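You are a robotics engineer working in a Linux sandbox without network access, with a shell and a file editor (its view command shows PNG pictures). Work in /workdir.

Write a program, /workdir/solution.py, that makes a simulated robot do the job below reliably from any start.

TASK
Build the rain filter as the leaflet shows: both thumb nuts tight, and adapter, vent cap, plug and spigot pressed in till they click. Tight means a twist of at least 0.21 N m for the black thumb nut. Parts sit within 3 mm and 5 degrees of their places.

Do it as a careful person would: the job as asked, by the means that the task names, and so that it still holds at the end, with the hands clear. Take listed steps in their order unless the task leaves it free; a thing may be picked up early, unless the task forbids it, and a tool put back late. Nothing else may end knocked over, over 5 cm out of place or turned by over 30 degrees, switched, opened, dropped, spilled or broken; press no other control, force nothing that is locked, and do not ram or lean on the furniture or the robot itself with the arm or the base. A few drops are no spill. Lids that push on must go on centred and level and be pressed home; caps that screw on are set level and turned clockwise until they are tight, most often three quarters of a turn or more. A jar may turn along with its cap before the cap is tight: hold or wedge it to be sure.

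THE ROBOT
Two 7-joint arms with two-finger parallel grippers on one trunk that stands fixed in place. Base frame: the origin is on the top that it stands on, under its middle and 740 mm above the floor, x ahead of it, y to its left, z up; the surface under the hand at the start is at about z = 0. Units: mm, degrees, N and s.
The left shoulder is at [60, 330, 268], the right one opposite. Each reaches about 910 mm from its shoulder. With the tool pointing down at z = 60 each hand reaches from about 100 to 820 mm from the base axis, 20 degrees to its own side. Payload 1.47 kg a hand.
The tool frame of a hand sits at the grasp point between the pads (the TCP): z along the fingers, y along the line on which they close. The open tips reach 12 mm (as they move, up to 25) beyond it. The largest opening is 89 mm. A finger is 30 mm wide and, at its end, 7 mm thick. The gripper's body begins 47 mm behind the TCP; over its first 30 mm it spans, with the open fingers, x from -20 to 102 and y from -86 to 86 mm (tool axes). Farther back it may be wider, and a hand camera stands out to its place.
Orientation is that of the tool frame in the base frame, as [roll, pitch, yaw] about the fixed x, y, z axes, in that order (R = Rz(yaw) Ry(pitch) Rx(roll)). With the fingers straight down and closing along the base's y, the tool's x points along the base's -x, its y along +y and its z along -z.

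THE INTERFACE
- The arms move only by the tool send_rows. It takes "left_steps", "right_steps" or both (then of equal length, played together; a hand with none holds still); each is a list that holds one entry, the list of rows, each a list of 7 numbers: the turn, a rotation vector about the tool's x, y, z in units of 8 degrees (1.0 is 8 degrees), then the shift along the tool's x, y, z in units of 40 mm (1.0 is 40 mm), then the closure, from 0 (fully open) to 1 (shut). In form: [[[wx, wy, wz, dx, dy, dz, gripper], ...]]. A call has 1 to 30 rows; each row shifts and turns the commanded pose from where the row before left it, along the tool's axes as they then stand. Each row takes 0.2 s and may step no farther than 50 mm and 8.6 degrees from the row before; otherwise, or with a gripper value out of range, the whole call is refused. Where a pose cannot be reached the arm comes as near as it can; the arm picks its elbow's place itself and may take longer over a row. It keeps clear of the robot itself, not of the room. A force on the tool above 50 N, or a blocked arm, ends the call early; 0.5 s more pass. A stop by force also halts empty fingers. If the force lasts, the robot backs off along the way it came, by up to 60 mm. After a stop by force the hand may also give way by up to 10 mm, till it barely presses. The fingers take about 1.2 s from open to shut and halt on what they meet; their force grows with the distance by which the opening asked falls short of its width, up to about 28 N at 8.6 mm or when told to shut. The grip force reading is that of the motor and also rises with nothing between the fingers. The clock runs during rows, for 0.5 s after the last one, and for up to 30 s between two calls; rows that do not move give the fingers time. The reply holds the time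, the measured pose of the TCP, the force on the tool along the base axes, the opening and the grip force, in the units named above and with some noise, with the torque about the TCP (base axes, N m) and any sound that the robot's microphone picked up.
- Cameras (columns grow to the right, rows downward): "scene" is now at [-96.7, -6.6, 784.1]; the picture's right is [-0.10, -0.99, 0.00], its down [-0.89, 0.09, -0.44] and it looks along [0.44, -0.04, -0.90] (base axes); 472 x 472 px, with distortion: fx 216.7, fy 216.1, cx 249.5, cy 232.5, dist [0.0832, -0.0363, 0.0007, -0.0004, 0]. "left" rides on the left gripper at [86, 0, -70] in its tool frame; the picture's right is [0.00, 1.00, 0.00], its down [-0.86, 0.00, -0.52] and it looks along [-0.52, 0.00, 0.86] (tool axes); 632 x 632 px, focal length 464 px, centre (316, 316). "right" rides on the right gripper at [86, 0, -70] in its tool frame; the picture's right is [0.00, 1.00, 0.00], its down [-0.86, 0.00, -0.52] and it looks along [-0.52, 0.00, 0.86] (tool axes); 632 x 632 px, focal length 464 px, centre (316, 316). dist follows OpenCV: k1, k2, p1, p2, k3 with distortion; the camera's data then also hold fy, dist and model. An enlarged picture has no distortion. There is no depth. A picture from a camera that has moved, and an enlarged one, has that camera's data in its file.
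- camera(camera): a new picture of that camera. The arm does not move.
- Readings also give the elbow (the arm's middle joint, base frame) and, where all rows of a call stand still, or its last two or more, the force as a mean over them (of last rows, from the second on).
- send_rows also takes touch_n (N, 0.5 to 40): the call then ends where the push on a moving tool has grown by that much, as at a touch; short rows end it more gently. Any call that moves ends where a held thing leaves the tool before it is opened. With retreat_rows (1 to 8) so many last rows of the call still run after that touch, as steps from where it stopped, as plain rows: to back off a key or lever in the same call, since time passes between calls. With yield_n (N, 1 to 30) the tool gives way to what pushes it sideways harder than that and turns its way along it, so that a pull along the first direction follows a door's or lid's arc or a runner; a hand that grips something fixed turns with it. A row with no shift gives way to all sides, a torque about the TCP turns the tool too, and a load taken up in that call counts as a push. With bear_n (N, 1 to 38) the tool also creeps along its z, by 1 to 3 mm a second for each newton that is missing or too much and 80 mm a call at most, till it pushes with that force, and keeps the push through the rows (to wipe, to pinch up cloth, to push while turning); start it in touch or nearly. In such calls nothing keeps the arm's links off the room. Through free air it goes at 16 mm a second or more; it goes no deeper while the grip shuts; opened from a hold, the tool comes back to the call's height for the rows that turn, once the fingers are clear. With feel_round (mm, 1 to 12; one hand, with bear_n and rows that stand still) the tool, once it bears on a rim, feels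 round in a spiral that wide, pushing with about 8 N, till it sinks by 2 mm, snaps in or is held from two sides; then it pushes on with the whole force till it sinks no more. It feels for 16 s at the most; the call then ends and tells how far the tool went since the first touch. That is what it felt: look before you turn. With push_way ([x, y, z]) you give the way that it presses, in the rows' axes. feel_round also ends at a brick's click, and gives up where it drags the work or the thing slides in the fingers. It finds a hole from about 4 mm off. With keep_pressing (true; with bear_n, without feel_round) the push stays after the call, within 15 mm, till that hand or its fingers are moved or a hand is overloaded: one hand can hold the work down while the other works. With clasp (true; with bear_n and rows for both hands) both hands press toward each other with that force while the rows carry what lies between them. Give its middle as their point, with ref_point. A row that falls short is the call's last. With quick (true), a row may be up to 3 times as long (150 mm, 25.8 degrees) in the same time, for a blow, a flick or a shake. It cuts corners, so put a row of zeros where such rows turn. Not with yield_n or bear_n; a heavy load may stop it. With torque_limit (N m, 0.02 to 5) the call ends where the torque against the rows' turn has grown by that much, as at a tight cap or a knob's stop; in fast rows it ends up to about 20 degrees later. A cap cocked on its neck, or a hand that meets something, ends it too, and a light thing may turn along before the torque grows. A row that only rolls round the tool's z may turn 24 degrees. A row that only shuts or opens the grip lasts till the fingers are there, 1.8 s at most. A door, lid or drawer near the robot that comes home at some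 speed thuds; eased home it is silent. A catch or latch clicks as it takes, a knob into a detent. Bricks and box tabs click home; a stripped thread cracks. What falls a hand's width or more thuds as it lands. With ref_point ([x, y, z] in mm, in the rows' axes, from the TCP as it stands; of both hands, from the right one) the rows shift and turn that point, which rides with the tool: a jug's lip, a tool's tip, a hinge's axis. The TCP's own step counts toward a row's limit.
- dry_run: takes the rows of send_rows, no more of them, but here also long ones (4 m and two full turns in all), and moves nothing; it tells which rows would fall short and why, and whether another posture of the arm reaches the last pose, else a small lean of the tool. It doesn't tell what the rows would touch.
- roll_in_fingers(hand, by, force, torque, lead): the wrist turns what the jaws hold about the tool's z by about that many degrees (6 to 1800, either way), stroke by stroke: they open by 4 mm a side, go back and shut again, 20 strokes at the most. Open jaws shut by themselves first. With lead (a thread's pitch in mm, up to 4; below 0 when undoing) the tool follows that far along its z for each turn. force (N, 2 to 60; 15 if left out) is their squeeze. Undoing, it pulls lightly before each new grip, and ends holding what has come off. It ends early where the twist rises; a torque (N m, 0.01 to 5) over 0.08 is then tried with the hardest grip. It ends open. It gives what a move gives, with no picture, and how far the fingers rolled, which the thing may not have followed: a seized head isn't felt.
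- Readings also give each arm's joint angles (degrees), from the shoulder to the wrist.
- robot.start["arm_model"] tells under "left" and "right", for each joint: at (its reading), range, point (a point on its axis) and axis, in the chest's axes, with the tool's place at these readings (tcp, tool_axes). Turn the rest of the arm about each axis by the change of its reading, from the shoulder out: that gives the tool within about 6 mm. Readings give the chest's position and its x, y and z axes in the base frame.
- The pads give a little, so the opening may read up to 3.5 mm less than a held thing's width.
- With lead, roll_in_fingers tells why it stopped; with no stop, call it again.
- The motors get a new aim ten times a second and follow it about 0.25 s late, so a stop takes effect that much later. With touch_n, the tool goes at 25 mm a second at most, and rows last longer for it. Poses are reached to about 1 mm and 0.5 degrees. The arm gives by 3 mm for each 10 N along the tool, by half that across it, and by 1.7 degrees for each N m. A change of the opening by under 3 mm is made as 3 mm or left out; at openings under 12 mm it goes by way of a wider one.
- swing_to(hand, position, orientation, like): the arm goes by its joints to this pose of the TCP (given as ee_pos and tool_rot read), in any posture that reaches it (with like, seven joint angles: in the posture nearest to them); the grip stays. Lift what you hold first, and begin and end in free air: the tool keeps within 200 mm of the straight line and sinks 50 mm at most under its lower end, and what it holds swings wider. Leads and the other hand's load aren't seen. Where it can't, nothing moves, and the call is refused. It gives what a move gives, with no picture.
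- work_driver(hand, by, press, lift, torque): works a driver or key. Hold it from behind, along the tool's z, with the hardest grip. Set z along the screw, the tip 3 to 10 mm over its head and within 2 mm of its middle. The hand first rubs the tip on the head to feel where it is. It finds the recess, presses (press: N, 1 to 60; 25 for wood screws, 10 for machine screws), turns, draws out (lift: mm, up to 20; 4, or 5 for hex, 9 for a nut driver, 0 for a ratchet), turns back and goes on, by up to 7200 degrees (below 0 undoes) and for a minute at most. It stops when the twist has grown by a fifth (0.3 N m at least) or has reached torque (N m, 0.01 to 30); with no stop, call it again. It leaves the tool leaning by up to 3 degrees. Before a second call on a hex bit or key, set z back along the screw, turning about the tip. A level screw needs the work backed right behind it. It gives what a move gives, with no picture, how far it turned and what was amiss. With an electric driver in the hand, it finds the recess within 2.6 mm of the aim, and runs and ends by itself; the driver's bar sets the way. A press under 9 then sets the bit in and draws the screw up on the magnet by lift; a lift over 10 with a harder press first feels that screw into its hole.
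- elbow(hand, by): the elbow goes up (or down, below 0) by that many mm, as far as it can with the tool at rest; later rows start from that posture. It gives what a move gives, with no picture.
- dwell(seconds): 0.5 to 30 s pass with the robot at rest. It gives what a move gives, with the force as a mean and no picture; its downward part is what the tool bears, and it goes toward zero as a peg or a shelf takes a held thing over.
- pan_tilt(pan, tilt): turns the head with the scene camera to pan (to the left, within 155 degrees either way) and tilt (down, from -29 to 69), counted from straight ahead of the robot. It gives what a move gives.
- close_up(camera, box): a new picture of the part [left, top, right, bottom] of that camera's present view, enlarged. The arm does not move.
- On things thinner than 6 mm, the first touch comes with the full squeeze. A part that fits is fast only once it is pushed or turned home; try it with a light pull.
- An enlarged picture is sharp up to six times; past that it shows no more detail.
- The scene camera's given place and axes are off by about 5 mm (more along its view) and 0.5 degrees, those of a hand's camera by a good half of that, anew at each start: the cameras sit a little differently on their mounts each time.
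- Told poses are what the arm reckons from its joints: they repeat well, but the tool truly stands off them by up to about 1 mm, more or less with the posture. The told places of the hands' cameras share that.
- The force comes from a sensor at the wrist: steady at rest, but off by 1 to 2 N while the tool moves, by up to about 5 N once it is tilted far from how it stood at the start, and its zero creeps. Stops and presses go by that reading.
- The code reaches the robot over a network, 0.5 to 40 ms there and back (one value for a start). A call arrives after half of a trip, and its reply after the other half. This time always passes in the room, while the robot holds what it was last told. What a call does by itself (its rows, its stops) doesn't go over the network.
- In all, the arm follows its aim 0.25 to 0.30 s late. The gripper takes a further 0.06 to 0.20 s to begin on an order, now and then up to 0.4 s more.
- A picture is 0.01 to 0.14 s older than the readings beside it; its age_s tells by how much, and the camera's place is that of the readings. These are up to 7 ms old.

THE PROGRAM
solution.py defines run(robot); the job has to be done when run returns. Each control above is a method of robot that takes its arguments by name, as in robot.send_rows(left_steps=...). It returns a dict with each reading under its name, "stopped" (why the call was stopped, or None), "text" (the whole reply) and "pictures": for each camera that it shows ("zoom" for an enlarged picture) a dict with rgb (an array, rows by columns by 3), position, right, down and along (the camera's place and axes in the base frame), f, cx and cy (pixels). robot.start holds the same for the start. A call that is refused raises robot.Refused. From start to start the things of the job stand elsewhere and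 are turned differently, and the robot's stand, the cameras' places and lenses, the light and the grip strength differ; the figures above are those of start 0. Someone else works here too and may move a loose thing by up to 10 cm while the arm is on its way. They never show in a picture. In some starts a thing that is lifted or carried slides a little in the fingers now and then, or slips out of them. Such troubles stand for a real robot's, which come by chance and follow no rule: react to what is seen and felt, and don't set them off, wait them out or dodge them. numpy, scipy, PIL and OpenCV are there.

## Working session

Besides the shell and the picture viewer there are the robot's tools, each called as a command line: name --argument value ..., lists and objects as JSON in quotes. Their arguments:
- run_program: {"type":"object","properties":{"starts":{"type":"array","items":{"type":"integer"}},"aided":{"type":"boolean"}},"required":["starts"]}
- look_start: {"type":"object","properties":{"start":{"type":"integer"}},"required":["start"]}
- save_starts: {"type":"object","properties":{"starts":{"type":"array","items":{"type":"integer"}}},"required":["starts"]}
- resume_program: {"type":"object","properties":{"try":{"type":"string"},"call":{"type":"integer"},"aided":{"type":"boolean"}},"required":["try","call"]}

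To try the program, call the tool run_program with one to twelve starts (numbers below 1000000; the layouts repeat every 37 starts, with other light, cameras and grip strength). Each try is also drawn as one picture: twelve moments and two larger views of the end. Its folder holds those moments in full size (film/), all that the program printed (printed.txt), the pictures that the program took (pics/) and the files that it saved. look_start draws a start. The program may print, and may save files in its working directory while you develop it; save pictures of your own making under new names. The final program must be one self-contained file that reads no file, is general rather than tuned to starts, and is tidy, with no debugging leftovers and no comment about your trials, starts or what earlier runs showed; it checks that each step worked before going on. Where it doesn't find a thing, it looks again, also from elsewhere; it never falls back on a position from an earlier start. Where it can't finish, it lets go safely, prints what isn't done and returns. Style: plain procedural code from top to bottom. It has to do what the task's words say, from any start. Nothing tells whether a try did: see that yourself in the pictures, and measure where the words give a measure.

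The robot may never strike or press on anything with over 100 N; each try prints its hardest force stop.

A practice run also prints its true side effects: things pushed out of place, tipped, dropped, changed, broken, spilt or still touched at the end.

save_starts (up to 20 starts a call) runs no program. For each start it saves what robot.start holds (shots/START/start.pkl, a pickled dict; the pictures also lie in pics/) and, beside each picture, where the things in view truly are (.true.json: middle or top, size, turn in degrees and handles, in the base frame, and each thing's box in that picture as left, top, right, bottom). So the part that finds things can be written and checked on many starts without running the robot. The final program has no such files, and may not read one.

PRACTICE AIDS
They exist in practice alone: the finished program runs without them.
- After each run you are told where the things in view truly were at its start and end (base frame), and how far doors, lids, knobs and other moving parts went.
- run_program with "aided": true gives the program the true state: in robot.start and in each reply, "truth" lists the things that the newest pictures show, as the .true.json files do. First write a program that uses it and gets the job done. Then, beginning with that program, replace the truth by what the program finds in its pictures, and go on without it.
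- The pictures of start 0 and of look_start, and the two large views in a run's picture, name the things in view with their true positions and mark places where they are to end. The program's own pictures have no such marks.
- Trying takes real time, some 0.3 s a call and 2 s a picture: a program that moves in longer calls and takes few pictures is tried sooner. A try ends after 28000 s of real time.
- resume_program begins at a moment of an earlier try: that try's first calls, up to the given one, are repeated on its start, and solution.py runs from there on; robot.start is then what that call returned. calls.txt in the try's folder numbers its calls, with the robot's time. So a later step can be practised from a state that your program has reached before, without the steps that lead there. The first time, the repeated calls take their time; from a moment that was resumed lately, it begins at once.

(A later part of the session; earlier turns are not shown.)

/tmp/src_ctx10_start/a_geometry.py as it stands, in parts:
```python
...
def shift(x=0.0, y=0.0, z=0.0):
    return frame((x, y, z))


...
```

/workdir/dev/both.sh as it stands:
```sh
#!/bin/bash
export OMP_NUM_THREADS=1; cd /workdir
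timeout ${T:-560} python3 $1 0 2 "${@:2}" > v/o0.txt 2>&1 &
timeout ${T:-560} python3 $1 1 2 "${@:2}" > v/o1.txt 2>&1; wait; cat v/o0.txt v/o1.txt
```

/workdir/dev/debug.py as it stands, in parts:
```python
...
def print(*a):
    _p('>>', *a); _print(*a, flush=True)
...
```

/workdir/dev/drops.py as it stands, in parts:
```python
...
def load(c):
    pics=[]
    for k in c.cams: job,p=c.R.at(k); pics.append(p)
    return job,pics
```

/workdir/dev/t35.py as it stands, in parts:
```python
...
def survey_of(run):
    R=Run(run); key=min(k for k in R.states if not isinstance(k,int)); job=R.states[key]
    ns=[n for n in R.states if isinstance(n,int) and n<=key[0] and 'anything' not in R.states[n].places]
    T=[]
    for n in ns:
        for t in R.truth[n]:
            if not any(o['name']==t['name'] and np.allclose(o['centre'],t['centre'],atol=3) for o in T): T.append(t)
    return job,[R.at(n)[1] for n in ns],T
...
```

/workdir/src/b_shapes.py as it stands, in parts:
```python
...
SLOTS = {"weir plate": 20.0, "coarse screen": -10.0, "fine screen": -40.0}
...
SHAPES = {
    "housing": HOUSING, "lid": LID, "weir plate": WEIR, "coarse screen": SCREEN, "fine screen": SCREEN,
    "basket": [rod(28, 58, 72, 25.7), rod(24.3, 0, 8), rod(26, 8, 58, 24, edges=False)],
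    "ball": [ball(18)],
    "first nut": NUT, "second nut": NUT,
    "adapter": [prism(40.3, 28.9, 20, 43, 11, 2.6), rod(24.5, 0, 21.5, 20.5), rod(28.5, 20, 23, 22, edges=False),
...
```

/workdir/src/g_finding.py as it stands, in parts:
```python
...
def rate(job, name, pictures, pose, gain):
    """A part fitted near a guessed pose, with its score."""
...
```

```bash
cd /workdir && grep -v -E 'housing|seat \[|!!' runs/029_start72/debug.txt | cut -c1-170 | awk -F'[][ ]' '$2>1252' | head -130; echo; grep -E 'feel|hold' runs/029_start72/debug.txt | awk -F'[][ ]' '($2>540 && $2<570) || ($2>1005 && $2<1092) || ($2>165 && $2<230)' | cut -c1-150
```

```text
[1262 2407s]   find vent cap n=1 0.85 0.1s at [ 435.7 -447.7    9.5] err [-0.3  0.3 -0.5] tilt 0/0
[1265 2410s]   find vent cap n=2 0.82 0.3s at [ 435.6 -447.8    9.6] err [-0.4  0.2 -0.4] tilt 0/0
[1270 2416s]   feel short -0.4 F [0.4 0.  0.2] 
[1273 2419s]   took w=23.6 at [ 435.1 -447.5   79.3] err [ 0.1 -0.5  0.3] tilt 0/0
[1274 2421s] DROP vent cap from [ 339.7 -280.5  141.4]
[1277 2424s] >> vent cap: forced drop
[1278 2426s]   search vent cap
[1292 2443s]   find vent cap n=4 0.00 14.3s NONE
[1322 2491s]   find vent cap n=9 0.00 44.5s NONE
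[1336 2540s]   find vent cap n=4 0.00 21.3s NONE
[1349 2578s]   find vent cap n=4 0.00 8.2s NONE
[1379 2621s]   find vent cap n=9 0.00 33.4s NONE
[1393 2666s]   find vent cap n=4 0.00 6.5s NONE
[1406 2689s]   find vent cap n=4 0.00 8.0s NONE
[1437 2734s]   find vent cap n=9 0.00 43.7s NONE
[1450 2780s]   find vent cap n=4 0.00 10.1s NONE
[1463 2806s]   find vent cap n=4 0.00 5.9s NONE
[1463 2806s] >> vent cap: it is nowhere to be seen
[1463 2806s]   search vent cap
[1478 2832s]   find vent cap n=4 0.00 11.6s NONE
[1508 2877s]   find vent cap n=9 0.00 50.5s NONE
[1522 2925s]   find vent cap n=4 0.00 25.7s NONE
[1535 2969s]   find vent cap n=4 0.00 8.7s NONE
[1538 2984s] RESULT vent cap FAILED _Spent() 261 336
[1538 2984s] == MOUNT plug
[1538 2984s]   plan plug right lean 90 span 26 open 48 cost 7.5 staged False 2.6s
[1543 2993s]   find plug n=1 0.81 0.1s at [ 305.3 -417.2   20.9] err [ 0.3 -0.2 -0.1] tilt 90/90
[1545 2994s]   find plug n=2 0.76 0.2s at [ 305.4 -417.2   20.9] err [ 0.4 -0.2 -0.1] tilt 90/90
[1550 3001s]   feel short 0.4 F [ 0.4 -0.4  0.3] 
[1553 3004s]   took w=25.6 at [ 304.8 -416.5   90.6] err [ 0.8 -0.5 -0.4] tilt 90/90
[1555 3011s] DROP plug from [183.8 -64.1 143.4]
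[1558 3015s] >> plug: forced drop
[1559 3016s]   search plug
[1572 3032s]   find plug n=4 0.64 5.8s at [151.8 -95.2  17.5]
[1572 3032s]   plan plug right lean -115 span 26 open 48 cost 23.7 staged True 5.8s
[1580 3056s]   find plug n=1 0.80 0.1s at [151.9 -94.5  16.1]
[1582 3057s]   find plug n=2 0.77 0.2s at [151.  -94.8  17.5]
[1587 3064s]   feel short -0.4 F [0.6 0.  0. ] 
[1590 3068s]   took w=26.0 at [151.2 -93.9  88.1] err [0.2 0.1 0.1] tilt 180/180
[1608 3088s] >> plug: the hand fell short
[1608 3088s] >> plug: this grip does not suit its place
[1622 3102s] >> plug: the hand fell short
[1630 3109s]   hold [0.6 0.1 0.1] at [151.3 -94.4  55.4] err [-0.7  0.6 -0.6] tilt 180/180
[1632 3110s]   hold [0.6 0.1 0. ] at [150.4 -94.8  32.5] err [-0.6  0.2 -0.5] tilt 180/180
[1638 3118s]   feel short 3.7 F [0.3 0.2 0.5] 
[1640 3121s]   plan plug left lean 145 span 26 open 48 cost 26.6 staged True 6.5s
[1656 3157s]   find plug n=1 0.87 0.1s at [152.  -94.2  17.4] err [ 0.   0.8 -0.6] tilt 180/180
[1660 3160s]   find plug n=2 0.87 0.2s at [152.2 -94.2  17.3] err [ 0.2  0.8 -0.7] tilt 180/180
[1662 3164s]   feel short -0.7 F [-0.6 -1.5 -1. ] 
[1665 3167s]   took w=26.0 at [152.  -94.8  87.5] err [ 0.   0.2 -0.5] tilt 180/180
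[1675 3179s] >> plug: the hand fell short
[1675 3179s] >> plug: this grip does not suit its place
[1678 3185s]   hold [0.6 0.  0. ] at [151.7 -94.5  55.6] err [-0.3  0.5 -0.4] tilt 180/180
[1681 3187s]   hold [0.6 0.  0. ] at [151.8 -94.1  32. ] err [-0.2  0.9  0. ] tilt 180/180
[1687 3195s]   feel short 3.9 F [-0.6 -1.1 -0.1] 
[1689 3197s]   plan plug right lean -115 span 26 open 48 cost 28.5 staged True 6.1s
[1705 3231s]   find plug n=1 0.78 0.1s at [151.  -94.9  17.4] err [ 0.   0.1 -0.6] tilt 180/180
[1709 3234s]   find plug n=2 0.77 0.2s at [151.  -95.   17.4] err [-0.   0.  -0.6] tilt 180/180
[1711 3238s]   feel short -0.4 F [ 0.2 -0.2 -0.1] 
[1714 3241s]   took w=25.6 at [152.  -95.3  87.9] err [-0.  -0.3 -0.1] tilt 180/180
[1731 3260s] >> plug: the hand fell short
[1731 3260s] >> plug: this grip does not suit its place
[1739 3267s]   hold [0.7 0.1 0.1] at [151.5 -95.3  55.4] err [ 0.5 -0.3 -0.6] tilt 180/180
[1741 3268s]   hold [0.6 0.1 0. ] at [151.1 -94.9  32. ] err [0.1 0.1 0. ] tilt 180/180
[1743 3272s]   feel short 4.1 F [0.2 0.1 0.8] 
[1745 3275s]   plan plug left lean 145 span 26 open 48 cost 30.4 staged True 7.2s
[1761 3312s]   find plug n=1 0.86 0.1s at [151.6 -94.8  17.4] err [-0.4  0.2 -0.6] tilt 180/180
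[1764 3314s]   find plug n=2 0.86 0.2s at [151.8 -94.6  17.4] err [-0.2  0.4 -0.6] tilt 180/180
[1769 3320s]   feel short -1.0 F [-0.3 -1.2 -1.1] 
[1772 3323s]   took w=26.0 at [151.7 -93.9  88.3] err [0.7 1.1 0.3] tilt 180/180
[1780 3333s]   hold [0.7 0.  0. ] at [259.7  80.4  50.7] err [-0.3  0.4 -0.3] tilt 90/90
[1781 3334s] >> plug: the hand was stopped: stopped in row 3 (left hand): the force on the tool passed its limit at 50 N (the readings are from after the stop); the comma
[1782 3335s] >> plug: this grip does not suit its place
[1785 3341s]   hold [0.6 0.  0. ] at [152.4 -94.6  55.8] err [ 0.4  0.4 -0.2] tilt 180/180
[1790 3345s]   hold [0.6 0.  0. ] at [152.7 -94.1  31.4] err [ 0.7  0.9 -0.6] tilt 180/180
[1793 3350s]   feel short 4.3 F [-0.4 -1.1 -0.5] 
[1795 3352s]   plan plug right lean -115 span 26 open 48 cost 32.8 staged True 7.3s
[1811 3389s]   find plug n=1 0.79 0.1s at [152.  -94.8  17.4] err [ 0.   0.2 -0.6] tilt 180/180
[1813 3390s]   find plug n=2 0.77 0.2s at [152.  -94.9  17.4] err [ 0.   0.1 -0.6] tilt 180/180
[1815 3394s]   feel short -0.7 F [ 0.5 -0.1  0. ] 
[1818 3397s]   took w=26.0 at [152.  -95.1  87.9] err [ 0.  -0.1 -0.1] tilt 180/180
[1819 3399s] RESULT plug FAILED _Spent() 261 66
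[1820 3401s] == MOUNT spigot
[1820 3401s]   plan spigot right lean 90 span 14.0 open 36 cost 7.7 staged False 4.4s
[1829 3419s]   find spigot n=1 0.66 0.1s at [ 234.5 -464.2   24.1] err [ 1.5 -0.2 -0.9] tilt 90/90
[1831 3420s]   find spigot n=2 0.67 0.3s at [ 234.7 -464.    24.1] err [ 1.7 -0.  -0.9] tilt 90/90
[1833 3424s]   feel short -0.3 F [ 0.8 -0.3 -0.2] 
[1836 3427s]   took w=14.4 at [ 236.1 -464.3   94.6] err [ 3.1 -0.3 -1.4] tilt 91/91
[1838 3433s] DROP spigot from [ 188.8 -308.   158.2]
[1841 3436s] >> spigot: forced drop
[1842 3438s]   search spigot
[1859 3470s]   find spigot n=4 0.53 8.9s at [ 180.1 -159.2   12.9] err [ 0.1 -0.2 -0.1] tilt 90/90
[1859 3470s]   plan spigot left lean -90 span 26 open 33 cost 8.4 staged True 4.3s
[1871 3507s]   find spigot n=1 0.78 0.1s at [ 179.8 -158.7   12.9] err [-0.2  0.3 -0.1] tilt 90/90
[1873 3508s]   find spigot n=2 0.75 0.2s at [ 180.  -158.8   12.9] err [-0.   0.2 -0.1] tilt 90/90
[1875 3512s]   feel short -0.5 F [-0.4 -1.2 -1. ] 
[1878 3515s]   took w=25.2 at [ 179.6 -158.3   83.1] err [-0.4  0.7  0.1] tilt 90/90
[1882 3519s]   hold [0.5 0.7 1.2] at [238.5  81.2  50.6] err [ 0.5  0.2 -0.4] tilt 89/89
[1885 3522s]   hold [0.6 0.  0. ] at [238.9  80.1  28.2] err [-0.1  0.1  0.2] tilt 90/90
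[1891 3529s]   feel short 3.3 F [-0.2 -0.6 -0.5] 
[1893 3532s]   plan spigot left lean 90 span 14.0 open 36 cost 3.4 staged False 0.5s
[1900 3542s]   find spigot n=1 0.67 0.1s at [238.9  79.9  12.8] err [-0.1 -0.1 -0.2] tilt 90/90
[1902 3543s]   find spigot n=2 0.67 0.3s at [238.9  79.9  12.8] err [-0.1 -0.1 -0.2] tilt 90/90
[1903 3546s]   feel short -0.3 F [-0.2 -1.3 -0.9] 
[1906 3549s]   took w=14.4 at [239.   80.4  83.2] err [-0.   0.4  0.2] tilt 89/90
[1911 3556s]   hold [0.5 0.  0. ] at [ 166.  -241.6   59.8] err [-1.   0.4 -0.2] tilt 90/91
[1916 3560s]   hold [0.5 0.  0. ] at [ 165.1 -241.2   59.6] err [-0.9  0.8 -0.4] tilt 90/91
[1918 3564s]   feel short 2.8 F [-4.2 -0.6 -0.7] 
[1924 3571s]   PUSH clicked True F [-20.9   1.2   1.4] 
[1932 3581s] RESULT spigot ok 91 28
[1938 3592s] >> the rain filter is built
[1938 3592s] END

[166 318s]   feel short 0.5 F [-0.1 -0.5 -0.1] 
[171 323s]   !! check_hold: it has slid in the fingers
[173 326s]   hold [0.3 0.1 0. ] at [252.5 199.9  65.8] err [ 0.5  0.9 -2.2] tilt 90/81
[175 328s]   hold [0.4 0.1 0. ] at [252.4 199.8  42.9] err [ 0.4  0.8 -2.1] tilt 90/81
[177 332s]   feel short 2.3 F [-0.5 -0.6  0.4] 
[189 348s]   feel short 0.4 F [-0.1 -0.5 -0.5] 
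[194 353s]   hold [0.3 2.6 1.4] at [241.1 100.9  63.2] err [-0.9 -1.1  1.2] tilt 88/85
[196 355s]   hold [0.4 0.1 0. ] at [239.4  99.6  41.8] err [-0.6 -1.4  0.8] tilt 87/85
[202 363s]   feel short 4.1 F [-0.7 -0.5  0.5] 
[224 399s]   feel short -0.1 F [ 0.2  0.3 -0.4] 
[547 1025s]   hold [0.4 2.7 1.4] at [117.9 119.2  96.5] err [-0.1  0.2 -2.5] tilt 90/90
[549 1027s]   hold [0.4 0.1 0.1] at [119.6 120.2  75.9] err [-0.4  0.2 -2.1] tilt 90/90
[551 1031s]   feel short 0.5 F [0.  0.6 0. ] 
[552 1033s]   feel short 9.6 F [0.  0.3 0.2] 
[557 1040s]   hold [0.2 0.  0. ] at [ 259.2 -182.6  150.4] err [ 4.2 -0.6  0.4] tilt 90/89
[559 1042s]   hold [0.2 0.  0. ] at [ 258.2 -182.8  127.8] err [ 4.2 -0.8  0.8] tilt 90/89
[565 1051s]   feel short 0.2 F [ 0.1 -0.2  0. ] 
[566 1053s]   feel short 1.5 F [ 0.4 -0.4  4.1] 
[1010 1934s]   feel short 11.9 F [-0.6 -1.3  0.4] 
[1017 1972s]   feel short 5.7 F [-0.7 -0.9 -0.2] 
[1026 2014s]   feel short 4.2 F [-1.  -1.  -0.6] 
[1033 2051s]   feel short -0.3 F [-0.7 -1.3 -0.3] 
[1040 2061s]   hold [0.4 0.1 0. ] at [259.7  80.4  46.1] err [-0.3  0.4  0.1] tilt 180/179
[1043 2064s]   hold [0.4 0.  0. ] at [260.   80.5  22.8] err [ 0.   0.5 -0.2] tilt 180/179
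[1049 2071s]   feel short 15.8 F [-0.6 -0.8  0.8] 
[1056 2080s]   hold [0.4 0.  0. ] at [ 494.5 -283.3   45.6] err [-0.5 -0.3 -0.4] tilt 179/179
[1058 2082s]   hold [0.3 0.  0. ] at [ 494.3 -283.2   23.2] err [ 0.3 -0.2  0.2] tilt 179/180
[1064 2090s]   feel short 3.9 F [-1.  -0.7  4.1] 
[1073 2129s]   feel short -0.4 F [-0.8 -1.4 -0.3] 
[1080 2138s]   hold [0.4 2.4 0.6] at [259.5  80.7  43.3] err [-0.5  0.7 -0.7] tilt 179/178
[1085 2143s]   hold [0.5 0.  0. ] at [259.2  80.6  22.5] err [-0.8  0.6 -0.5] tilt 180/178
[1090 2148s]   feel short 16.9 F [-0.9 -1.5 -0.3] 
```

```bash
cd /workdir && grep -v -E 'housing|feel|hold|seat \[|!!' runs/029_start69/debug.txt | cut -c1-190 | awk -F'[][ ]' '$2>1148' | head -110; cat dev/calls.py
```

```text
[1149 2197s]   find fine screen n=4 0.41 77.5s at [260.6  82.1  63.9] err [ 0.6  0.1 -0.1] tilt 81/98
[1149 2197s] >> fine screen: no hand can take it
[1149 2197s] RESULT fine screen FAILED Trouble('the fine screen could not be fitted') 185 789
[1149 2197s] == MOUNT lid
[1149 2197s]   plan lid left lean 0 span 12 open 34 cost 2.5 staged False 0.1s
[1153 2232s]   find lid n=1 0.77 0.2s at [389.5  40.5  63.4] err [-0.5  0.5 -0.6] tilt 0/0
[1155 2233s]   find lid n=2 0.80 0.5s at [389.4  40.5  63.6] err [-0.6  0.5 -0.4] tilt 0/0
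[1163 2243s]   took w=12.0 at [389.2  40.9 133.5] err [-0.8 -0.1 -0.5] tilt 1/0
[1164 2244s] >> lid: the left arm was stopped: stopped (left hand): the force on the tool passed its limit at 50 N (the readings are from after the stop); the commanded pose is now the measu
[1165 2245s]   search lid
[1177 2260s]   find lid n=4 0.58 49.4s at [358.8  27.8  63.8] err [-0.2  0.8 -0.2] tilt 0/0
[1177 2260s]   plan lid right lean 0 span 12 open 34 cost 3.2 staged False 0.4s
[1188 2310s]   find lid n=1 0.70 0.2s at [359.3  28.1  64.3] err [0.3 1.1 0.3] tilt 0/0
[1190 2311s]   find lid n=2 0.71 0.5s at [359.4  27.8  63.7] err [ 0.4  0.8 -0.3] tilt 0/0
[1194 2316s] >> lid: the fingers met something on the way to it
[1195 2317s]   plan lid right lean -12 span 12 open 34 cost 4.1 staged False 1.0s
[1199 2321s]   find lid n=1 0.68 0.2s at [359.2  28.3  64.1] err [0.2 1.3 0.1] tilt 0/0
[1201 2322s]   find lid n=2 0.68 0.6s at [359.2  27.9  63.7] err [ 0.2  0.9 -0.3] tilt 0/0
[1210 2333s]   took w=12.0 at [360.1  27.8 133.7] err [0.1 0.8 0.7] tilt 0/0
[1211 2334s] >> lid: the right arm was stopped: stopped (right hand): the force on the tool passed its limit at 60 N (the readings are from after the stop); the commanded pose is now the mea
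[1212 2336s]   search lid
[1224 2351s]   find lid n=4 0.62 11.7s at [469.9  46.5  22.2] err [ -8.1   1.5 -14.8] tilt 155/31
[1224 2351s] >> lid: no hand can take it
[1224 2351s]   search lid
[1237 2378s]   find lid n=4 0.00 82.9s NONE
[1265 2438s]   find lid n=9 0.00 79.7s NONE
[1279 2484s]   find lid n=4 0.37 88.1s at [478.8  46.7  37. ] err [ 0.8  1.7 -0. ] tilt 31/31
[1279 2484s] >> lid: no hand can take it
[1279 2484s]   search lid
[1292 2528s]   find lid n=4 0.00 80.3s NONE
[1320 2587s]   find lid n=9 0.50 13.2s at [467.4  40.2  19.5] err [-10.6  -4.8 -17.5] tilt 150/31
[1320 2587s] >> lid: no hand can take it
[1320 2587s]   search lid
[1334 2619s]   find lid n=4 0.39 91.8s at [553.7 108.2 115.8] err [75.7 63.2 78.8] tilt 105/31
[1334 2619s] >> lid: no hand can take it
[1334 2619s]   search lid
[1346 2665s]   find lid n=4 0.00 90.5s NONE
[1374 2724s]   find lid n=9 0.00 69.5s NONE
[1387 2769s]   find lid n=4 0.37 82.9s at [477.4  47.3  36.5] err [-0.6  2.3 -0.5] tilt 30/31
[1387 2769s] >> lid: no hand can take it
[1387 2769s]   search lid
[1400 2813s]   find lid n=4 0.38 84.7s at [558.4 -20.4 138.2] err [ 80.4 -65.4 101.2] tilt 105/31
[1400 2813s] >> lid: no hand can take it
[1400 2813s]   search lid
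[1413 2857s]   find lid n=4 0.34 93.5s at [530.1  26.5  70. ] err [ 52.1 -18.5  33. ] tilt 96/31
[1413 2857s] >> lid: no hand can take it
[1413 2857s]   search lid
[1426 2902s]   find lid n=4 0.37 90.7s at [524.5  47.9  49.5] err [46.5  2.9 12.5] tilt 90/31
[1426 2902s] >> lid: no hand can take it
[1426 2902s]   search lid
[1439 2947s]   find lid n=4 0.00 88.2s NONE
[1467 3007s]   find lid n=9 0.42 78.9s at [178.6  40.4 147.6] err [-299.4   -4.6  110.6] tilt 74/31
[1467 3007s]   plan lid left lean 12 span 12 open 34 cost 7.9 staged False 1.5s
[1481 3059s]   find lid n=1 0.00 0.6s NONE
[1481 3059s] >> lid: it is not where it was
[1481 3059s]   search lid
[1496 3082s]   find lid n=4 0.00 94.7s NONE
[1524 3143s]   find lid n=9 0.46 25.6s at [501.9  32.9  64.5] err [ 23.9 -12.1  27.5] tilt 94/31
[1524 3143s] >> lid: no hand can take it
[1524 3143s]   search lid
[1537 3185s]   find lid n=4 0.36 83.7s at [476.9  45.4  37.6] err [-1.1  0.4  0.6] tilt 31/31
[1537 3185s] >> lid: no hand can take it
[1537 3185s] RESULT lid FAILED Trouble('the lid could not be fitted') 1537 1451
[1537 3185s] == MOUNT first nut
[1537 3185s]   plan first nut left lean 0 span 29.4 open 51 cost 2.9 staged False 0.1s
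[1541 3220s]   find first nut n=1 0.58 0.1s at [ 331.8 -197.6   16. ] err [-1.2  0.4  0. ] tilt 0/0
[1543 3221s]   find first nut n=2 0.55 0.3s at [ 331.7 -197.4   16. ] err [-1.3  0.6  0. ] tilt 0/0
[1551 3230s]   took w=30.0 at [ 331.6 -197.7   86. ] err [-1.4  1.3  0. ] tilt 0/0
[1552 3232s] DROP first nut from [275.8 153.9 155.5]
[1555 3236s] >> first nut: forced drop
[1556 3237s]   search first nut
[1569 3254s]   find first nut n=4 0.00 8.9s NONE
[1597 3293s]   find first nut n=9 0.00 31.6s NONE
[1609 3336s]   find first nut n=4 0.30 23.9s at [286.9  71.   39.4] err [8.9 1.  0.4] tilt 116/2
[1609 3336s]   plan first nut right lean -115 span 29.4 open 51 cost 16.4 staged True 33.1s
[1623 3392s]   find first nut n=1 0.00 4.9s NONE
[1623 3392s] >> first nut: it is not where it was
[1623 3392s]   search first nut
[1636 3411s]   find first nut n=4 0.00 23.5s NONE
[1664 3464s]   find first nut n=9 0.00 27.5s NONE
[1683 3522s]   find first nut n=4 0.00 12.6s NONE
[1695 3549s]   find first nut n=4 0.00 13.6s NONE
[1725 3595s]   find first nut n=9 0.32 34.6s at [277.8  66.5  28. ] err [ -0.2  -3.5 -11. ] tilt 0/2
[1725 3595s] >> first nut: no hand can take it
[1725 3595s]   search first nut
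[1737 3639s]   find first nut n=4 0.00 13.6s NONE
[1765 3683s]   find first nut n=9 0.00 30.9s NONE
[1778 3729s]   find first nut n=4 0.36 12.7s at [275.6  61.5  29.6] err [-2.4 -8.5 -9.4] tilt 4/2
[1778 3729s]   plan first nut left lean 0 span 29.4 open 51 cost 9.0 staged False 2.7s
[1784 3752s] >> first nut: the hand was stopped: stopped in row 2 (left hand): the force on the tool passed its limit at 57 N (the readings are from after the stop); the commanded pose is no
[1787 3755s] >> backing off: the hand was stopped: stopped in row 2 (left hand): the force on the tool passed its limit at 59 N (the readings are from after the stop); the commanded pose is 
[1787 3755s]   plan first nut left lean 0 span 29.4 open 51 cost 13.0 staged False 2.6s
[1791 3762s] >> first nut: the hand was stopped: stopped in row 2 (left hand): the force on the tool passed its limit at 54 N (the readings are from after the stop); the commanded pose is no
[1794 3765s] >> backing off: the hand was stopped: stopped in row 2 (left hand): the force on the tool passed its limit at 58 N (the readings are from after the stop); the commanded pose is 
[1794 3765s]   plan first nut left lean 0 span 29.4 open 51 cost 13.9 staged False 3.0s
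[1798 3776s] >> first nut: the hand was stopped: stopped in row 2 (left hand): the force on the tool passed its limit at 54 N (the readings are from after the stop); the commanded pose is no
[1800 3778s] >> backing off: the hand was stopped: stopped in row 2 (left hand): the force on the tool passed its limit at 52 N (the readings are from after the stop); the commanded pose is 
[1800 3778s]   plan first nut left lean 0 span 29.4 open 51 cost 17.0 staged False 2.9s
[1802 3786s] >> first nut: the left arm was stopped: stopped (left hand): the force on the tool passed its limit at 50 N (the readings are from after the stop); the commanded pose is now the
[1802 3786s]   plan first nut left lean 0 span 29.4 open 51 cost 17.9 staged False 3.2s
[1806 3798s] >> first nut: the hand was stopped: stopped in row 2 (left hand): the force on the tool passed its limit at 58 N (the readings are from after the stop); the commanded pose is no
[1808 3800s] >> backing off: the hand was stopped: stopped in row 2 (left hand): the force on the tool passed its limit at 54 N (the readings are from after the stop); the commanded pose is 
[1808 3800s]   plan first nut left lean 0 span 29.4 open 51 cost 21.0 staged False 3.0s
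[1810 3808s] >> first nut: the left arm was stopped: stopped (left hand): the force on the tool passed its limit at 50 N (the readings are from after the stop); the commanded pose is now the
[1810 3808s]   plan first nut left lean 0 span 29.4 open 51 cost 21.9 staged False 3.1s
[1814 3820s] >> first nut: the hand was stopped: stopped in row 2 (left hand): the force on the tool passed its limit at 53 N (the readings are from after the stop); the commanded pose is no
[1816 3822s] >> backing off: the hand was stopped: stopped in row 2 (left hand): the force on the tool passed its limit at 54 N (the readings are from after the stop); the commanded pose is 
[1816 3822s]   plan first nut left lean 0 span 29.4 open 51 cost 25.0 staged False 2.8s
[1816 3822s] RESULT first nut FAILED _Spent() 261 342
[1816 3822s] == MOUNT second nut
import sys,pickle,numpy as np
np.set_printoptions(precision=1,suppress=True,linewidth=200)
run,a,b=sys.argv[1],int(sys.argv[2]),int(sys.argv[3]); who=sys.argv[4] if len(sys.argv)>4 else None
import glob
run=glob.glob(f'/workdir/runs/{run}')[0]
h='right'
with open(run+'/log.pkl','rb') as f:
    while True:
        try: n,name,arg,r=pickle.load(f)
        except EOFError: break
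        h=arg.get('hand') or ('left' if 'left_steps' in arg else 'right' if 'right_steps' in arg else h)
        if a<=n<=b:
            T=[(t['centre'],round(t['tilt']),round(t['yaw'])) for t in r.get('truth',[]) if who and who in t['name']]
            if name=='camera': print(n,'camera',*T); continue
            if 'refused' in r: print(n,name,r); continue
            rows=np.array(arg[h+'_steps'][0]) if name=='send_rows' else None
            d=f"{len(rows)}r {rows[:,:3].sum(0)*8} {rows[:,3:6].sum(0)*40} g{88.8*(1-rows[-1,6]):.0f}" if rows is not None else name
            o={k:v for k,v in arg.items() if 'steps' not in k and k not in('hand','position','orientation','like','push_way')}
            print(n,f"{r['time_s']:.0f}",h[0],d,o or '','|',np.array(r[h+'_ee_pos']),'F',np.array(r.get(h+'_mean force',r[h+'_force'])),'T',r[h+'_ft_torque'],'w',r[h+'_grip_width'],r[h+'_grasp_force'],r.get('heard') or '',(r['stopped'] or '')[:110],*T)
```

```bash
cd /workdir && python dev/calls.py 029_start72 1008 1018 nut; echo; python dev/calls.py 029_start72 1043 1050; echo;  python dev/calls.py 029_start72 549 553; echo; python dev/calls.py 029_start72 1600 1610; echo; python dev/calls.py 029_start72 1776 1782; python - <<'E'
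import pickle
f=open('/workdir/runs/029_start72/log.pkl','rb')
while True:
    try: n,name,a,r=pickle.load(f)
    except EOFError: break
    if n in (1010,1049,552,1606,1781): print(n,r['text'][:1500],'\n')
E
```

```text
1008 1931 l 2r [-0.  0.  0.] [0.2 0.2 0.1] g51  | [ 478.  -281.3   54.1] F [-1.1 -1.3 -0.3] T [0.14, -0.2, 0.06] w 51.6 0.1  
1009 1932 l 2r [-0.  0.  0.] [0.2 0.2 0.1] g51  | [ 478.  -281.3   54.1] F [-0.8 -1.3 -0.3] T [0.14, -0.16, 0.06] w 51.6 0.0  
1010 1934 l 9r [-0.1  0.   0.1] [ 0.3  0.3 25.1] g51 {'touch_n': 5.0} | [ 482.7 -281.3   41.7] F [-0.6 -1.3  0.4] T [0.16, -0.14, 0.06] w 51.6 0.1  stopped in row 8 (left hand): the force on the tool changed by as much as was asked; the commanded pose now li
1011 1936 l 4r [-0.1 -0.1 -0.2] [ -0.2  -0.5 -47.8] g51  | [ 465.9 -280.5   86.3] F [-0.6 -1.2 -0.3] T [0.13, -0.14, 0.06] w 51.6 0.1  
1012 1967 l swing_to  | [ 465.8 -287.5   87.5] F [-0.8 -1.2 -0.4] T [0.13, -0.17, 0.05] w 51.6 0.1  
1013 1968 l 1r [0. 0. 0.] [0. 0. 0.] g51  | [ 466.  -287.1   87.1] F [-0.7 -1.1 -0.4] T [0.11, -0.16, 0.05] w 51.6 0.0  
1014 camera
1015 1969 l 3r [ 0.  -0.2  0.3] [ 0.   0.1 35.3] g51  | [ 478.  -285.7   53.8] F [-0.6 -1.  -0.4] T [0.1, -0.14, 0.03] w 51.6 0.1  
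1016 camera
1017 1972 l 9r [0.3 0.  0.2] [ 0.1  0.2 24.9] g51 {'touch_n': 5.0} | [ 484.5 -284.7   35.7] F [-0.7 -0.9 -0.2] T [0.08, -0.14, 0.03] w 51.6 0.1  stopped in row 9 (left hand): the force on the tool changed by as much as was asked; the commanded pose now li
1018 1973 l 4r [ 0.1  0.  -0.6] [  0.    0.6 -54.3] g51  | [ 465.8 -286.2   86.9] F [-0.8 -1.1 -0.5] T [0.12, -0.18, 0.04] w 51.6 0.0  

1043 camera
1044 2065 l 2r [ 0.  -0.  -0.1] [ 0.3  0.1 -0. ] g20  | [264.1  87.3  44.8] F [-0.8 -1.1  0. ] T [0.21, -0.12, 0.01] w 29.6 28.3  
1045 2066 l 2r [ 0.  -0.  -0.1] [ 0.3  0.1 -0. ] g20  | [263.   86.7  44.6] F [-0.7 -1.2 -0.2] T [0.21, -0.11, 0.01] w 29.6 27.5  
1046 2067 l 2r [ 0.  -0.  -0.1] [-0.3 -0.2 -0.4] g20  | [262.9  86.9  45.6] F [-0.7 -0.9 -0.3] T [0.16, -0.11, 0.02] w 29.6 27.2  
1047 2068 l 2r [-0.1 -0.   0.2] [-0.4 -0.4  0.2] g20  | [264.2  87.5  45. ] F [-0.1 -1.  -0.4] T [0.17, -0.03, -0.02] w 29.6 27.1  
1048 2069 l 3r [0. 0. 0.] [0. 0. 0.] g20  | [264.2  87.5  45.1] F [-0.9 -1.1 -0.2] T [0.17, -0.12, 0.02] w 29.6 28.3  
1049 2071 l 7r [ 0.1 -0.  -0.2] [-5.7  0.2 18.3] g20 {'touch_n': 5.0} | [264.3  87.   41.8] F [-0.6 -0.8  0.8] T [0.21, -0.09, 0.0] w 29.6 27.4  stopped in row 4 (left hand): the force on the tool changed by as much as was asked; the commanded pose now li
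1050 2072 l 3r [ 0.1  0.1 -0.2] [  8.8   0.6 -24.6] g20  | [263.2  87.6  67.8] F [-0.9 -1.2 -0.4] T [0.19, -0.12, 0.0] w 29.6 27.7  

549 camera
550 1029 r 3r [0. 0. 0.] [0. 0. 0.] g63  | [140.6 126.8  89. ] F [ 0.   0.1 -0.3] T [0.04, 0.03, -0.05] w 72.0 22.4  
551 1031 r 10r [ 0.2 -0.2  0.3] [-15.1  -0.5   7.8] g63 {'touch_n': 3.0} | [140.3 126.   72.6] F [0.  0.6 0. ] T [0.03, -0.02, 0.01] w 72.0 22.5  
552 1033 r 7r [0.  0.2 0. ] [-17.6   0.2   8.5] g63 {'touch_n': 5.0} | [140.2 126.8  62.7] F [0.  0.3 0.2] T [0.03, -0.03, -0.02] w 72.0 22.2  stopped in row 6 (right hand): the force on the tool changed by as much as was asked; the commanded pose now l
553 1034 r 4r [-0.2  1.6 -0.4] [ 42.   -0.5 -19.9] g63  | [140.1 125.8 109.6] F [ 0.1  0.4 -0.4] T [0.03, 0.05, -0.04] w 72.0 22.7  

1600 3078 r 4r [  5.5 -13.3   8.4] [ 14.   -4.8 -26.5] g17  | [ 127.7 -130.8  235.9] F [ 0.5 -0.1 -0.2] T [-0.01, -0.05, 0.09] w 26.0 27.1  
1601 3081 r 6r [ 13.2 -22.5   2.9] [-16.1 -17.1 -47.7] g17  | [  75.  -119.3  238.8] F [ 0.3 -0.2  0. ] T [-0.02, 0.01, 0.1] w 26.0 26.9  
1602 swing_to {'refused': 'it found no way there; nothing moved'}
1603 3083 r 7r [-32.8  -0.7  -9.9] [-79.2  61.6  56.8] g17  | [  80.5 -193.8  149.4] F [ 0.2 -0.4 -0.3] T [0.02, -0.08, 0.1] w 26.0 26.9  
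1604 3085 r 7r [-27.6   0.4  17.9] [-11.4  23.4  39.8] g17  | [  94.9 -234.5  133. ] F [ 0.7 -0.1 -0.5] T [-0.02, -0.09, -0.04] w 26.0 26.5  
1605 3085 r 8r [-18.5 -19.2  29.2] [ -4.2 -14.3 -28.4] g17  | [  94.8 -234.5  133.1] F [ 0.6 -0.1 -0.6] T [-0.03, -0.11, -0.03] w 26.0 27.6  
1606 3086 r 8r [-18.6 -19.2  29.3] [ -4.2 -14.4 -28.3] g17  | [  94.8 -234.5  133.1] F [ 0.5  0.  -0.4] T [-0.01, -0.09, -0.03] w 26.0 27.3  
1607 3087 r 8r [-18.6 -19.2  29.2] [ -4.2 -14.4 -28.3] g17  | [  94.8 -234.5  133.1] F [ 0.6 -0.1 -0.6] T [-0.03, -0.11, -0.03] w 26.0 27.1  
1608 3088 r 8r [-18.6 -19.2  29.2] [ -4.2 -14.4 -28.3] g17  | [  94.8 -234.5  133.1] F [ 0.7 -0.2 -0.6] T [-0.03, -0.11, -0.03] w 26.0 26.7  
1609 3090 r swing_to  | [  99.1 -106.   116.2] F [ 0.3 -0.2 -0.5] T [-0.01, -0.06, 0.11] w 26.0 27.4  
1610 swing_to {'refused': 'it found no way there; nothing moved'}

1776 3330 l 2r [-1.5  0.6 -1.3] [-6.3  8.6 -0.1] g17  | [242.8  72.2 132.3] F [-0.6 -1.1 -1. ] T [-0.02, -0.19, 0.11] w 26.0 21.8  
1777 3331 l 2r [-0.7  0.5 -0.5] [-11.8   3.2   6.9] g17  | [241.8  67.9 118.8] F [-0.6 -1.2 -1.1] T [-0.02, -0.21, 0.14] w 26.0 22.6  
1778 3332 l 3r [ 0.7 -0.   0.5] [-17.1  -3.8  13.2] g17  | [243.   70.9  97.3] F [-0.6 -1.2 -0.9] T [-0.02, -0.19, 0.14] w 26.0 22.4  
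1779 3333 l 3r [ 1.6 -1.   1.2] [-22.9 -10.6  19.2] g17  | [246.7  80.5  67.1] F [-0.8 -1.5 -0.8] T [0.02, -0.19, 0.17] w 26.0 22.7  
1780 camera
1781 3334 l 3r [ 0.2 -0.2  0.3] [-19.1  -0.4  12.5] g17  | [251.1  72.2  58.1] F [-0.8 -1.3 -0.6] T [0.0, -0.17, 0.13] w 26.0 22.6  stopped in row 3 (left hand): the force on the tool passed its limit at 50 N (the readings are from after the 
1782 3335 l 2r [-1.   0.9 -1.9] [ 4.3 -8.9 -9.3] g17  | [246.2  80.3  67.4] F [-0.5 -1.2 -0.9] T [0.0, -0.18, 0.14] w 26.0 22.5  
552 time_s: 1033.0
left_ee_pos: [-258.4, 513.7, 391.7]
left_tool_rot: [-179.8, -0.1, 149.9]
left_force: [-0.2, -1.0, 0.0]
left_ft_torque: [0.15, -0.05, 0.0]
left_grip_width: 88.8
left_grasp_force: 0.0
left_joint angles: [-144.8, -20.1, -4.0, 110.1, -1.6, 89.9, 1.4]
left_elbow: [100.0, 297.2, 560.9]
right_ee_pos: [140.2, 126.8, 62.7]
right_tool_rot: [-179.1, -63.1, -162.8]
right_force: [0.0, 0.3, 0.2]
right_ft_torque: [0.03, -0.03, -0.02]
right_grip_width: 72.0
right_grasp_force: 22.2
right_joint angles: [24.9, 62.6, 49.3, 88.2, 4.2, 87.5, -127.2]
right_elbow: [293.0, -177.9, 372.0]
right joints allow a turn about the tool's z of: [330.0, -80.0]
chest position: [0.0, 0.0, 268.1]
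chest axes: [[1.0, 0.0, 0.0], [0.0, 1.0, 0.0], [0.0, 0.0, 1.0]]
head pan, tilt: [-16.9, 61.2]
stopped in row 6 (right hand): the force on the tool changed by as much as was asked; the commanded pose now lies on the row's line, as far along as the tool got 

1010 time_s: 1934.4
left_ee_pos: [482.7, -281.3, 41.7]
left_tool_rot: [180.0, 19.9, 173.7]
left_force: [-0.6, -1.3, 0.4]
left_ft_torque: [0.16, -0.14, 0.06]
left_grip_width: 51.6
left_grasp_force: 0.1
left_joint angles: [59.9, 60.9, -1.2, 58.7, -19.5, 49.8, -115.7]
left_elbow: [201.9, 86.8, 365.0]
right_ee_pos: [-257.2, -513.9, 391.7]
right_tool_rot: [179.9, 0.0, -150.0]
right_force: [0.1, -0.2, -0.2]
right_ft_torque: [0.01, 0.02, 0.01]
right_grip_width: 20.8
right_grasp_force: 0.0
right_joint angles: [-144.5, -20.3, -4.1, 110.3, -1.5, 89.9, 1.7]
right_elbow: [101.1, -296.1, 561.1]
left joints allow a turn about the tool's z of: [70.0, -320.0]
chest position: [0.0, 0.0, 268.1]
chest axes: [[1.0, 0.0, 0.0], [0.0, 1.0, 0.0], [0.0, 0.0, 1.0]]
head pan, tilt: [-16.9, 61.2]
stopped in row 8 (left hand): the force on the tool changed by as much as was asked; the commanded pose now lies on the row's line, as far along as the tool got 

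1049 time_s: 2070.6
left_ee_pos: [264.3, 87.0, 41.8]
left_tool_rot: [-180.0, -19.2, -120.2]
left_force: [-0.6, -0.8, 0.8]
left_ft_torque: [0.21, -0.09, 0.0]
left_grip_width: 29.6
left_grasp_force: 27.4
left_joint angles: [44.1, -5.5, 0.2, 160.8, 44.7, 26.9, -116.5]
left_elbow: [77.3, 313.1, 565.0]
right_ee_pos: [-257.2, -513.9, 391.6]
right_tool_rot: [179.9, 0.0, -150.0]
right_force: [0.1, -0.1, 0.0]
right_ft_torque: [-0.01, 0.03, 0.01]
right_grip_width: 20.8
right_grasp_force: 0.2
right_joint angles: [-144.5, -20.3, -4.2, 110.3, -1.6, 90.0, 1.7]
right_elbow: [101.1, -296.1, 561.1]
left joints allow a turn about the tool's z of: [60.0, -290.0]
chest position: [0.0, 0.0, 268.1]
chest axes: [[1.0, 0.0, 0.0], [0.0, 1.0, 0.0], [0.0, 0.0, 1.0]]
head pan, tilt: [-16.9, 61.2]
stopped in row 4 (left hand): the force on the tool changed by as much as was asked; the commanded pose now lies on the row's line, as far along as the tool got 

1606 time_s: 3086.1
left_ee_pos: [-257.4, 513.6, 391.7]
left_tool_rot: [180.0, -0.1, 150.1]
left_force: [-0.9, -1.2, -0.9]
left_ft_torque: [0.16, -0.16, -0.01]
left_grip_width: 41.6
left_grasp_force: 0.2
left_joint angles: [-143.9, -20.3, -4.7, 110.3, -1.6, 89.9, 1.8]
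left_elbow: [99.9, 294.9, 561.1]
right_ee_pos: [94.8, -234.5, 133.1]
right_tool_rot: [134.3, -62.3, 0.0]
right_force: [0.5, 0.0, -0.4]
right_ft_torque: [-0.01, -0.09, -0.03]
right_grip_width: 26.0
right_grasp_force: 27.3
right_joint angles: [-20.3, -0.3, 134.1, 154.4, -16.1, 95.3, 152.0]
right_elbow: [37.9, -282.0, 560.9]
right hand out of reach, approached as far as the arm can: row 1 (row 1: the arm would meet the robot's body; short by 5.0 mm and 6.0 degrees)
right joints allow a turn about the tool's z of: [0.0, -310.0]
chest position: [0.0, 0.0, 268.1]
chest axes: [[1.0, 0.0, 0.0], [0.0, 1.0, 0.0], [0.0, 0.0, 1.0]]
head pan, tilt: [-16.9, 61.2] 

1781 time_s: 3334.3
left_ee_pos: [251.1, 72.2, 58.1]
left_tool_rot: [-176.3, -54.2, -3.3]
left_force: [-0.8, -1.3, -0.6]
left_ft_torque: [0.0, -0.17, 0.13]
left_grip_width: 26.0
left_grasp_force: 22.6
left_joint angles: [28.7, 0.5, 53.6, 161.5, -83.4, 54.7, 154.9]
left_elbow: [69.0, 276.9, 561.0]
right_ee_pos: [-258.4, -513.6, 392.1]
right_tool_rot: [-180.0, 0.0, -150.1]
right_force: [0.9, -0.2, -0.3]
right_ft_torque: [0.0, 0.15, 0.02]
right_grip_width: 37.6
right_grasp_force: 0.0
right_joint angles: [-144.9, -20.1, -4.0, 110.0, -1.4, 90.1, 1.5]
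right_elbow: [100.1, -296.9, 561.0]
left joints allow a turn about the tool's z of: [330.0, -20.0]
chest position: [0.0, 0.0, 268.1]
chest axes: [[1.0, 0.0, 0.0], [0.0, 1.0, 0.0], [0.0, 0.0, 1.0]]
head pan, tilt: [-16.9, 61.2]
stops so far: 1, the hardest at 50 N
stopped in row 3 (left hand): the force on the tool passed its limit at 50 N (the readings are from after the stop); the commanded pose is now the measured one 
```

```bash
cd /workdir && cat dev/t35.py; echo ----; cat dev/t37.py; echo ---; cat dev/scores.py; grep -h 'find weir plate n=9' runs/028_*/debug.txt runs/024_*/debug.txt runs/029*/debug.txt| cut -c1-70
```

```text
# recall of likely_spots and true / false scores over the surveys
exec(open('/workdir/dev/states.py').read())
def survey_of(run):
    R=Run(run); key=min(k for k in R.states if not isinstance(k,int)); job=R.states[key]
    ns=[n for n in R.states if isinstance(n,int) and n<=key[0] and 'anything' not in R.states[n].places]
    T=[]
    for n in ns:
        for t in R.truth[n]:
            if not any(o['name']==t['name'] and np.allclose(o['centre'],t['centre'],atol=3) for o in T): T.append(t)
    return job,[R.at(n)[1] for n in ns],T
RUNS=sorted(os.path.basename(r) for r in glob.glob('/workdir/runs/021_*')+glob.glob('/workdir/runs/024_*'))
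if sys.argv[0].endswith('t35.py'):
  for run in RUNS[int(sys.argv[1])::int(sys.argv[2])]:
    job,pics,T=survey_of(run); out=[]
    for name in sys.argv[3:]:
        name=name.replace('_',' '); job.places.pop(name,None)
        true=[np.array(t['centre']) for t in T if TRUE.get(t['name'])==name]
        spots=likely_spots(job,name,pics)
        rank=[k for k,s in enumerate(spots) if any(np.linalg.norm((s-c)[:2])<14 for c in true)]
        out.append(f'{name} {rank}')
    print(run,*out,flush=True)
----
# true and best false score over the surveys
exec(open('/workdir/dev/t35.py').read())
_ls=likely_spots
for run in RUNS[int(sys.argv[1])::int(sys.argv[2])]:
    job,pics,T=survey_of(run); out=[]
    for name in sys.argv[3:]:
        name=name.replace('_',' '); job.places.pop(name,None)
        true=[np.array(t['centre']) for t in T if TRUE.get(t['name'])==name]
        off=lambda P:min(np.linalg.norm(carry(P,[0,0,MID[name]])-c) for c in true)
        likely_spots=_ls; t=time.time(); ok=find_part(job,name,pics); o=f'{name} {job.score:.2f} off {off(job.places[name]) if ok else -1:.1f} tilt {np.degrees(np.arccos(job.places[name][2,2].clip(-1,1))) if ok else 0:.0f} {time.time()-t:.0f}s'
        keep=job.places.pop(name,None)
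        likely_spots=lambda *a:[s for s in _ls(*a) if min(np.linalg.norm((s-c)[:2]) for c in true)>40]
        ok=find_part(job,name,pics,0.05); o+=f' false {job.score:.2f} {job.places[name][:3,3].round() if ok else ""}'
        job.places[name]=keep
        out.append(o)
    print(run,*out,sep=' | ',flush=True)
---
import re,glob,sys,numpy as np,collections
D=collections.defaultdict(list)
for f in [f for a in sys.argv[1:] for f in glob.glob(f'/workdir/runs/{a}/debug.txt')]:
    for l in open(f):
        m=re.search(r'find ([a-z ]+) n=(\d+) ([\d.]+) ([\d.]+)s at \[.*\] err \[(.*)\] tilt (\d+)/(\d+)',l)
        if m:
            e=np.linalg.norm(np.array(m[5].split(),float)); ok=e<4 and (abs(int(m[6])-int(m[7]))<8 or m[1]=='ball')
            D[m[1].replace('first ','').replace('second ',''),'far' if int(m[2])>2 else 'close',ok].append(float(m[3]))
        m=re.search(r'find ([a-z ]+) n=(9) .*NONE',l)
        if m: D[m[1],'none',False].append(0)
for k in sorted(D): print(k,len(D[k]),np.round(np.percentile(D[k],[0,10,50,100]),2))
[63 89s]   find weir plate n=9 0.46 1.3s at [362.4 300.9  44. ] err [-
[66 98s]   find weir plate n=9 0.57 0.6s at [364.1 200.6  44. ] err [-
[63 84s]   find weir plate n=9 0.47 0.6s at [364.6 299.8  44. ] err [-
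[66 97s]   find weir plate n=9 0.48 0.8s at [365.2 200.8  44. ] err [0
[65 92s]   find weir plate n=9 0.58 1.1s at [363.5 199.9  44. ] err [-
[63 86s]   find weir plate n=9 0.46 1.3s at [365.  300.4  44. ] err [ 
[66 97s]   find weir plate n=9 0.58 1.0s at [364.3 200.2  44. ] err [-
[65 95s]   find weir plate n=9 0.55 1.0s at [364.5 100.7  44. ] err [-
[67 98s]   find weir plate n=9 0.49 1.0s at [364.4 200.3  44. ] err [-
[63 86s]   find weir plate n=9 0.62 0.6s at [365.  300.6  44. ] err [0
[67 97s]   find weir plate n=9 0.51 1.1s at [366.  199.9  44. ] err [ 
[62 84s]   find weir plate n=9 0.52 1.2s at [364.6 301.   44.1] err [-
[65 92s]   find weir plate n=9 0.54 1.0s at [364.2 199.6  44. ] err [-
[63 81s]   find weir plate n=9 0.58 0.7s at [364.  299.9  44. ] err [-
[66 95s]   find weir plate n=9 0.39 13.1s at [363.7 199.9  44. ] err [
[64 89s]   find weir plate n=9 0.50 1.1s at [365.2  99.   44. ] err [ 
[63 80s]   find weir plate n=9 0.62 0.6s at [364.4 301.5  44.1] err [-
[63 80s]   find weir plate n=9 0.62 1.1s at [364.6 300.4  44. ] err [-
[64 90s]   find weir plate n=9 0.54 1.0s at [364.2 199.5  44. ] err [-
[61 79s]   find weir plate n=9 0.48 0.9s at [363.6 399.7  44. ] err [-
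[69 98s]   find weir plate n=9 0.43 11.9s at [364.1 250.1  44. ] err [
[61 83s]   find weir plate n=9 0.54 0.9s at [364.6 700.4  44. ]
[63 84s]   find weir plate n=9 0.60 0.9s at [364.1 399.8  44.1] err [-
[61 81s]   find weir plate n=9 0.41 11.1s at [363.5 700.2  42.8]
[63 82s]   find weir plate n=9 0.42 45.6s at [363.7 300.9  44. ] err [
[66 92s]   find weir plate n=9 0.54 1.5s at [363.7 100.1  44. ] err [-
```

```bash
cd /workdir && cat > dev/t62.py <<'E'
exec(open('/workdir/dev/t35.py').read())
RUNS=sorted(os.path.basename(r) for r in glob.glob('/workdir/runs/028_*')+glob.glob('/workdir/runs/024_*'))
full=dict(SHAPES)
for run in RUNS[int(sys.argv[1])::2]:
    job,pics,T=survey_of(run); out=[]
    for name in SLOTS:
        pose=job.places.pop(name); r=[]
        for k in (2,1):
            SHAPES[name]=full[name][:k]
            f=[rate(job,name,pics,job.places['rack']@shift(0,y,8),0.15) for y in (-42,0,42)]; f.sort(key=lambda f:-f.score); r+=[f'{f[0].score:.2f}/{f[1].score:.2f}']
        SHAPES[name]=full[name]; job.places[name]=pose; out.append(' '.join(r))
    print(run,*out,sep=' | ',flush=True)
E
dev/both.sh dev/t62.py
```

```text
024_start37 | 0.34/0.00 0.34/0.00 | 0.76/0.00 0.75/0.00 | 0.55/0.00 0.56/0.00
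024_start42 | 0.21/0.00 0.22/0.00 | 0.77/0.00 0.71/0.00 | 0.41/0.00 0.43/0.00
024_start45 | 0.41/0.00 0.43/0.00 | 0.73/0.00 0.73/0.00 | 0.57/0.00 0.56/0.00
024_start47 | 0.34/0.00 0.33/0.00 | 0.81/0.00 0.81/0.00 | 0.58/0.00 0.57/0.00
024_start49 | 0.23/0.00 0.25/0.00 | 0.77/0.00 0.76/0.00 | 0.44/0.00 0.53/0.00
024_start64 | 0.37/-0.63 0.39/-0.62 | 0.75/-0.78 0.74/0.00 | 0.55/0.00 0.55/0.00
028_start50 | 0.25/-0.71 0.27/-0.71 | 0.71/0.00 0.70/0.00 | 0.48/0.00 0.47/0.00
028_start52 | 0.27/0.00 0.29/0.00 | 0.73/0.00 0.73/0.00 | 0.49/0.00 0.51/0.00
028_start55 | 0.38/0.00 0.38/0.00 | 0.66/0.00 0.67/0.00 | 0.62/0.00 0.62/0.00
028_start60 | 0.37/0.00 0.37/0.00 | 0.81/0.00 0.81/0.00 | 0.60/0.00 0.59/0.00
028_start65 | 0.28/0.00 0.29/0.00 | 0.79/0.00 0.79/0.00 | 0.52/0.00 0.55/0.00
028_start67 | 0.31/0.00 0.32/0.00 | 0.81/0.00 0.80/0.00 | 0.54/0.00 0.56/0.00
024_start41 | 0.36/0.00 0.40/0.00 | 0.75/0.00 0.75/0.00 | 0.51/0.00 0.51/0.00
024_start43 | 0.30/0.00 0.31/0.00 | 0.79/0.00 0.78/0.00 | 0.49/0.00 0.55/0.00
024_start46 | 0.33/-0.68 0.36/-0.68 | 0.71/0.00 0.71/0.00 | 0.56/0.00 0.54/0.00
024_start48 | 0.31/0.00 0.30/0.00 | 0.68/0.00 0.66/0.00 | 0.41/0.00 0.42/0.00
024_start53 | 0.32/0.00 0.33/0.00 | 0.78/0.00 0.78/0.00 | 0.53/0.00 0.53/0.00
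024_start71 | 0.17/0.00 0.22/0.00 | 0.66/0.00 0.66/0.00 | 0.39/0.00 0.41/0.00
028_start51 | 0.38/0.00 0.36/0.00 | 0.79/0.00 0.78/0.00 | 0.56/0.00 0.55/0.00
028_start54 | 0.28/0.00 0.28/0.00 | 0.78/-0.78 0.78/0.00 | 0.55/0.00 0.57/0.00
028_start59 | 0.26/-0.66 0.28/-0.66 | 0.76/0.00 0.77/0.00 | 0.53/0.00 0.53/0.00
028_start61 | 0.36/0.00 0.35/0.00 | 0.80/0.00 0.80/0.00 | 0.56/0.00 0.59/0.00
028_start66 | 0.32/0.00 0.35/0.00 | 0.76/0.00 0.75/0.00 | 0.55/0.00 0.54/0.00
028_start68 | 0.32/-0.68 0.32/-0.69 | 0.77/-0.77 0.76/0.00 | 0.51/0.00 0.49/0.00
```

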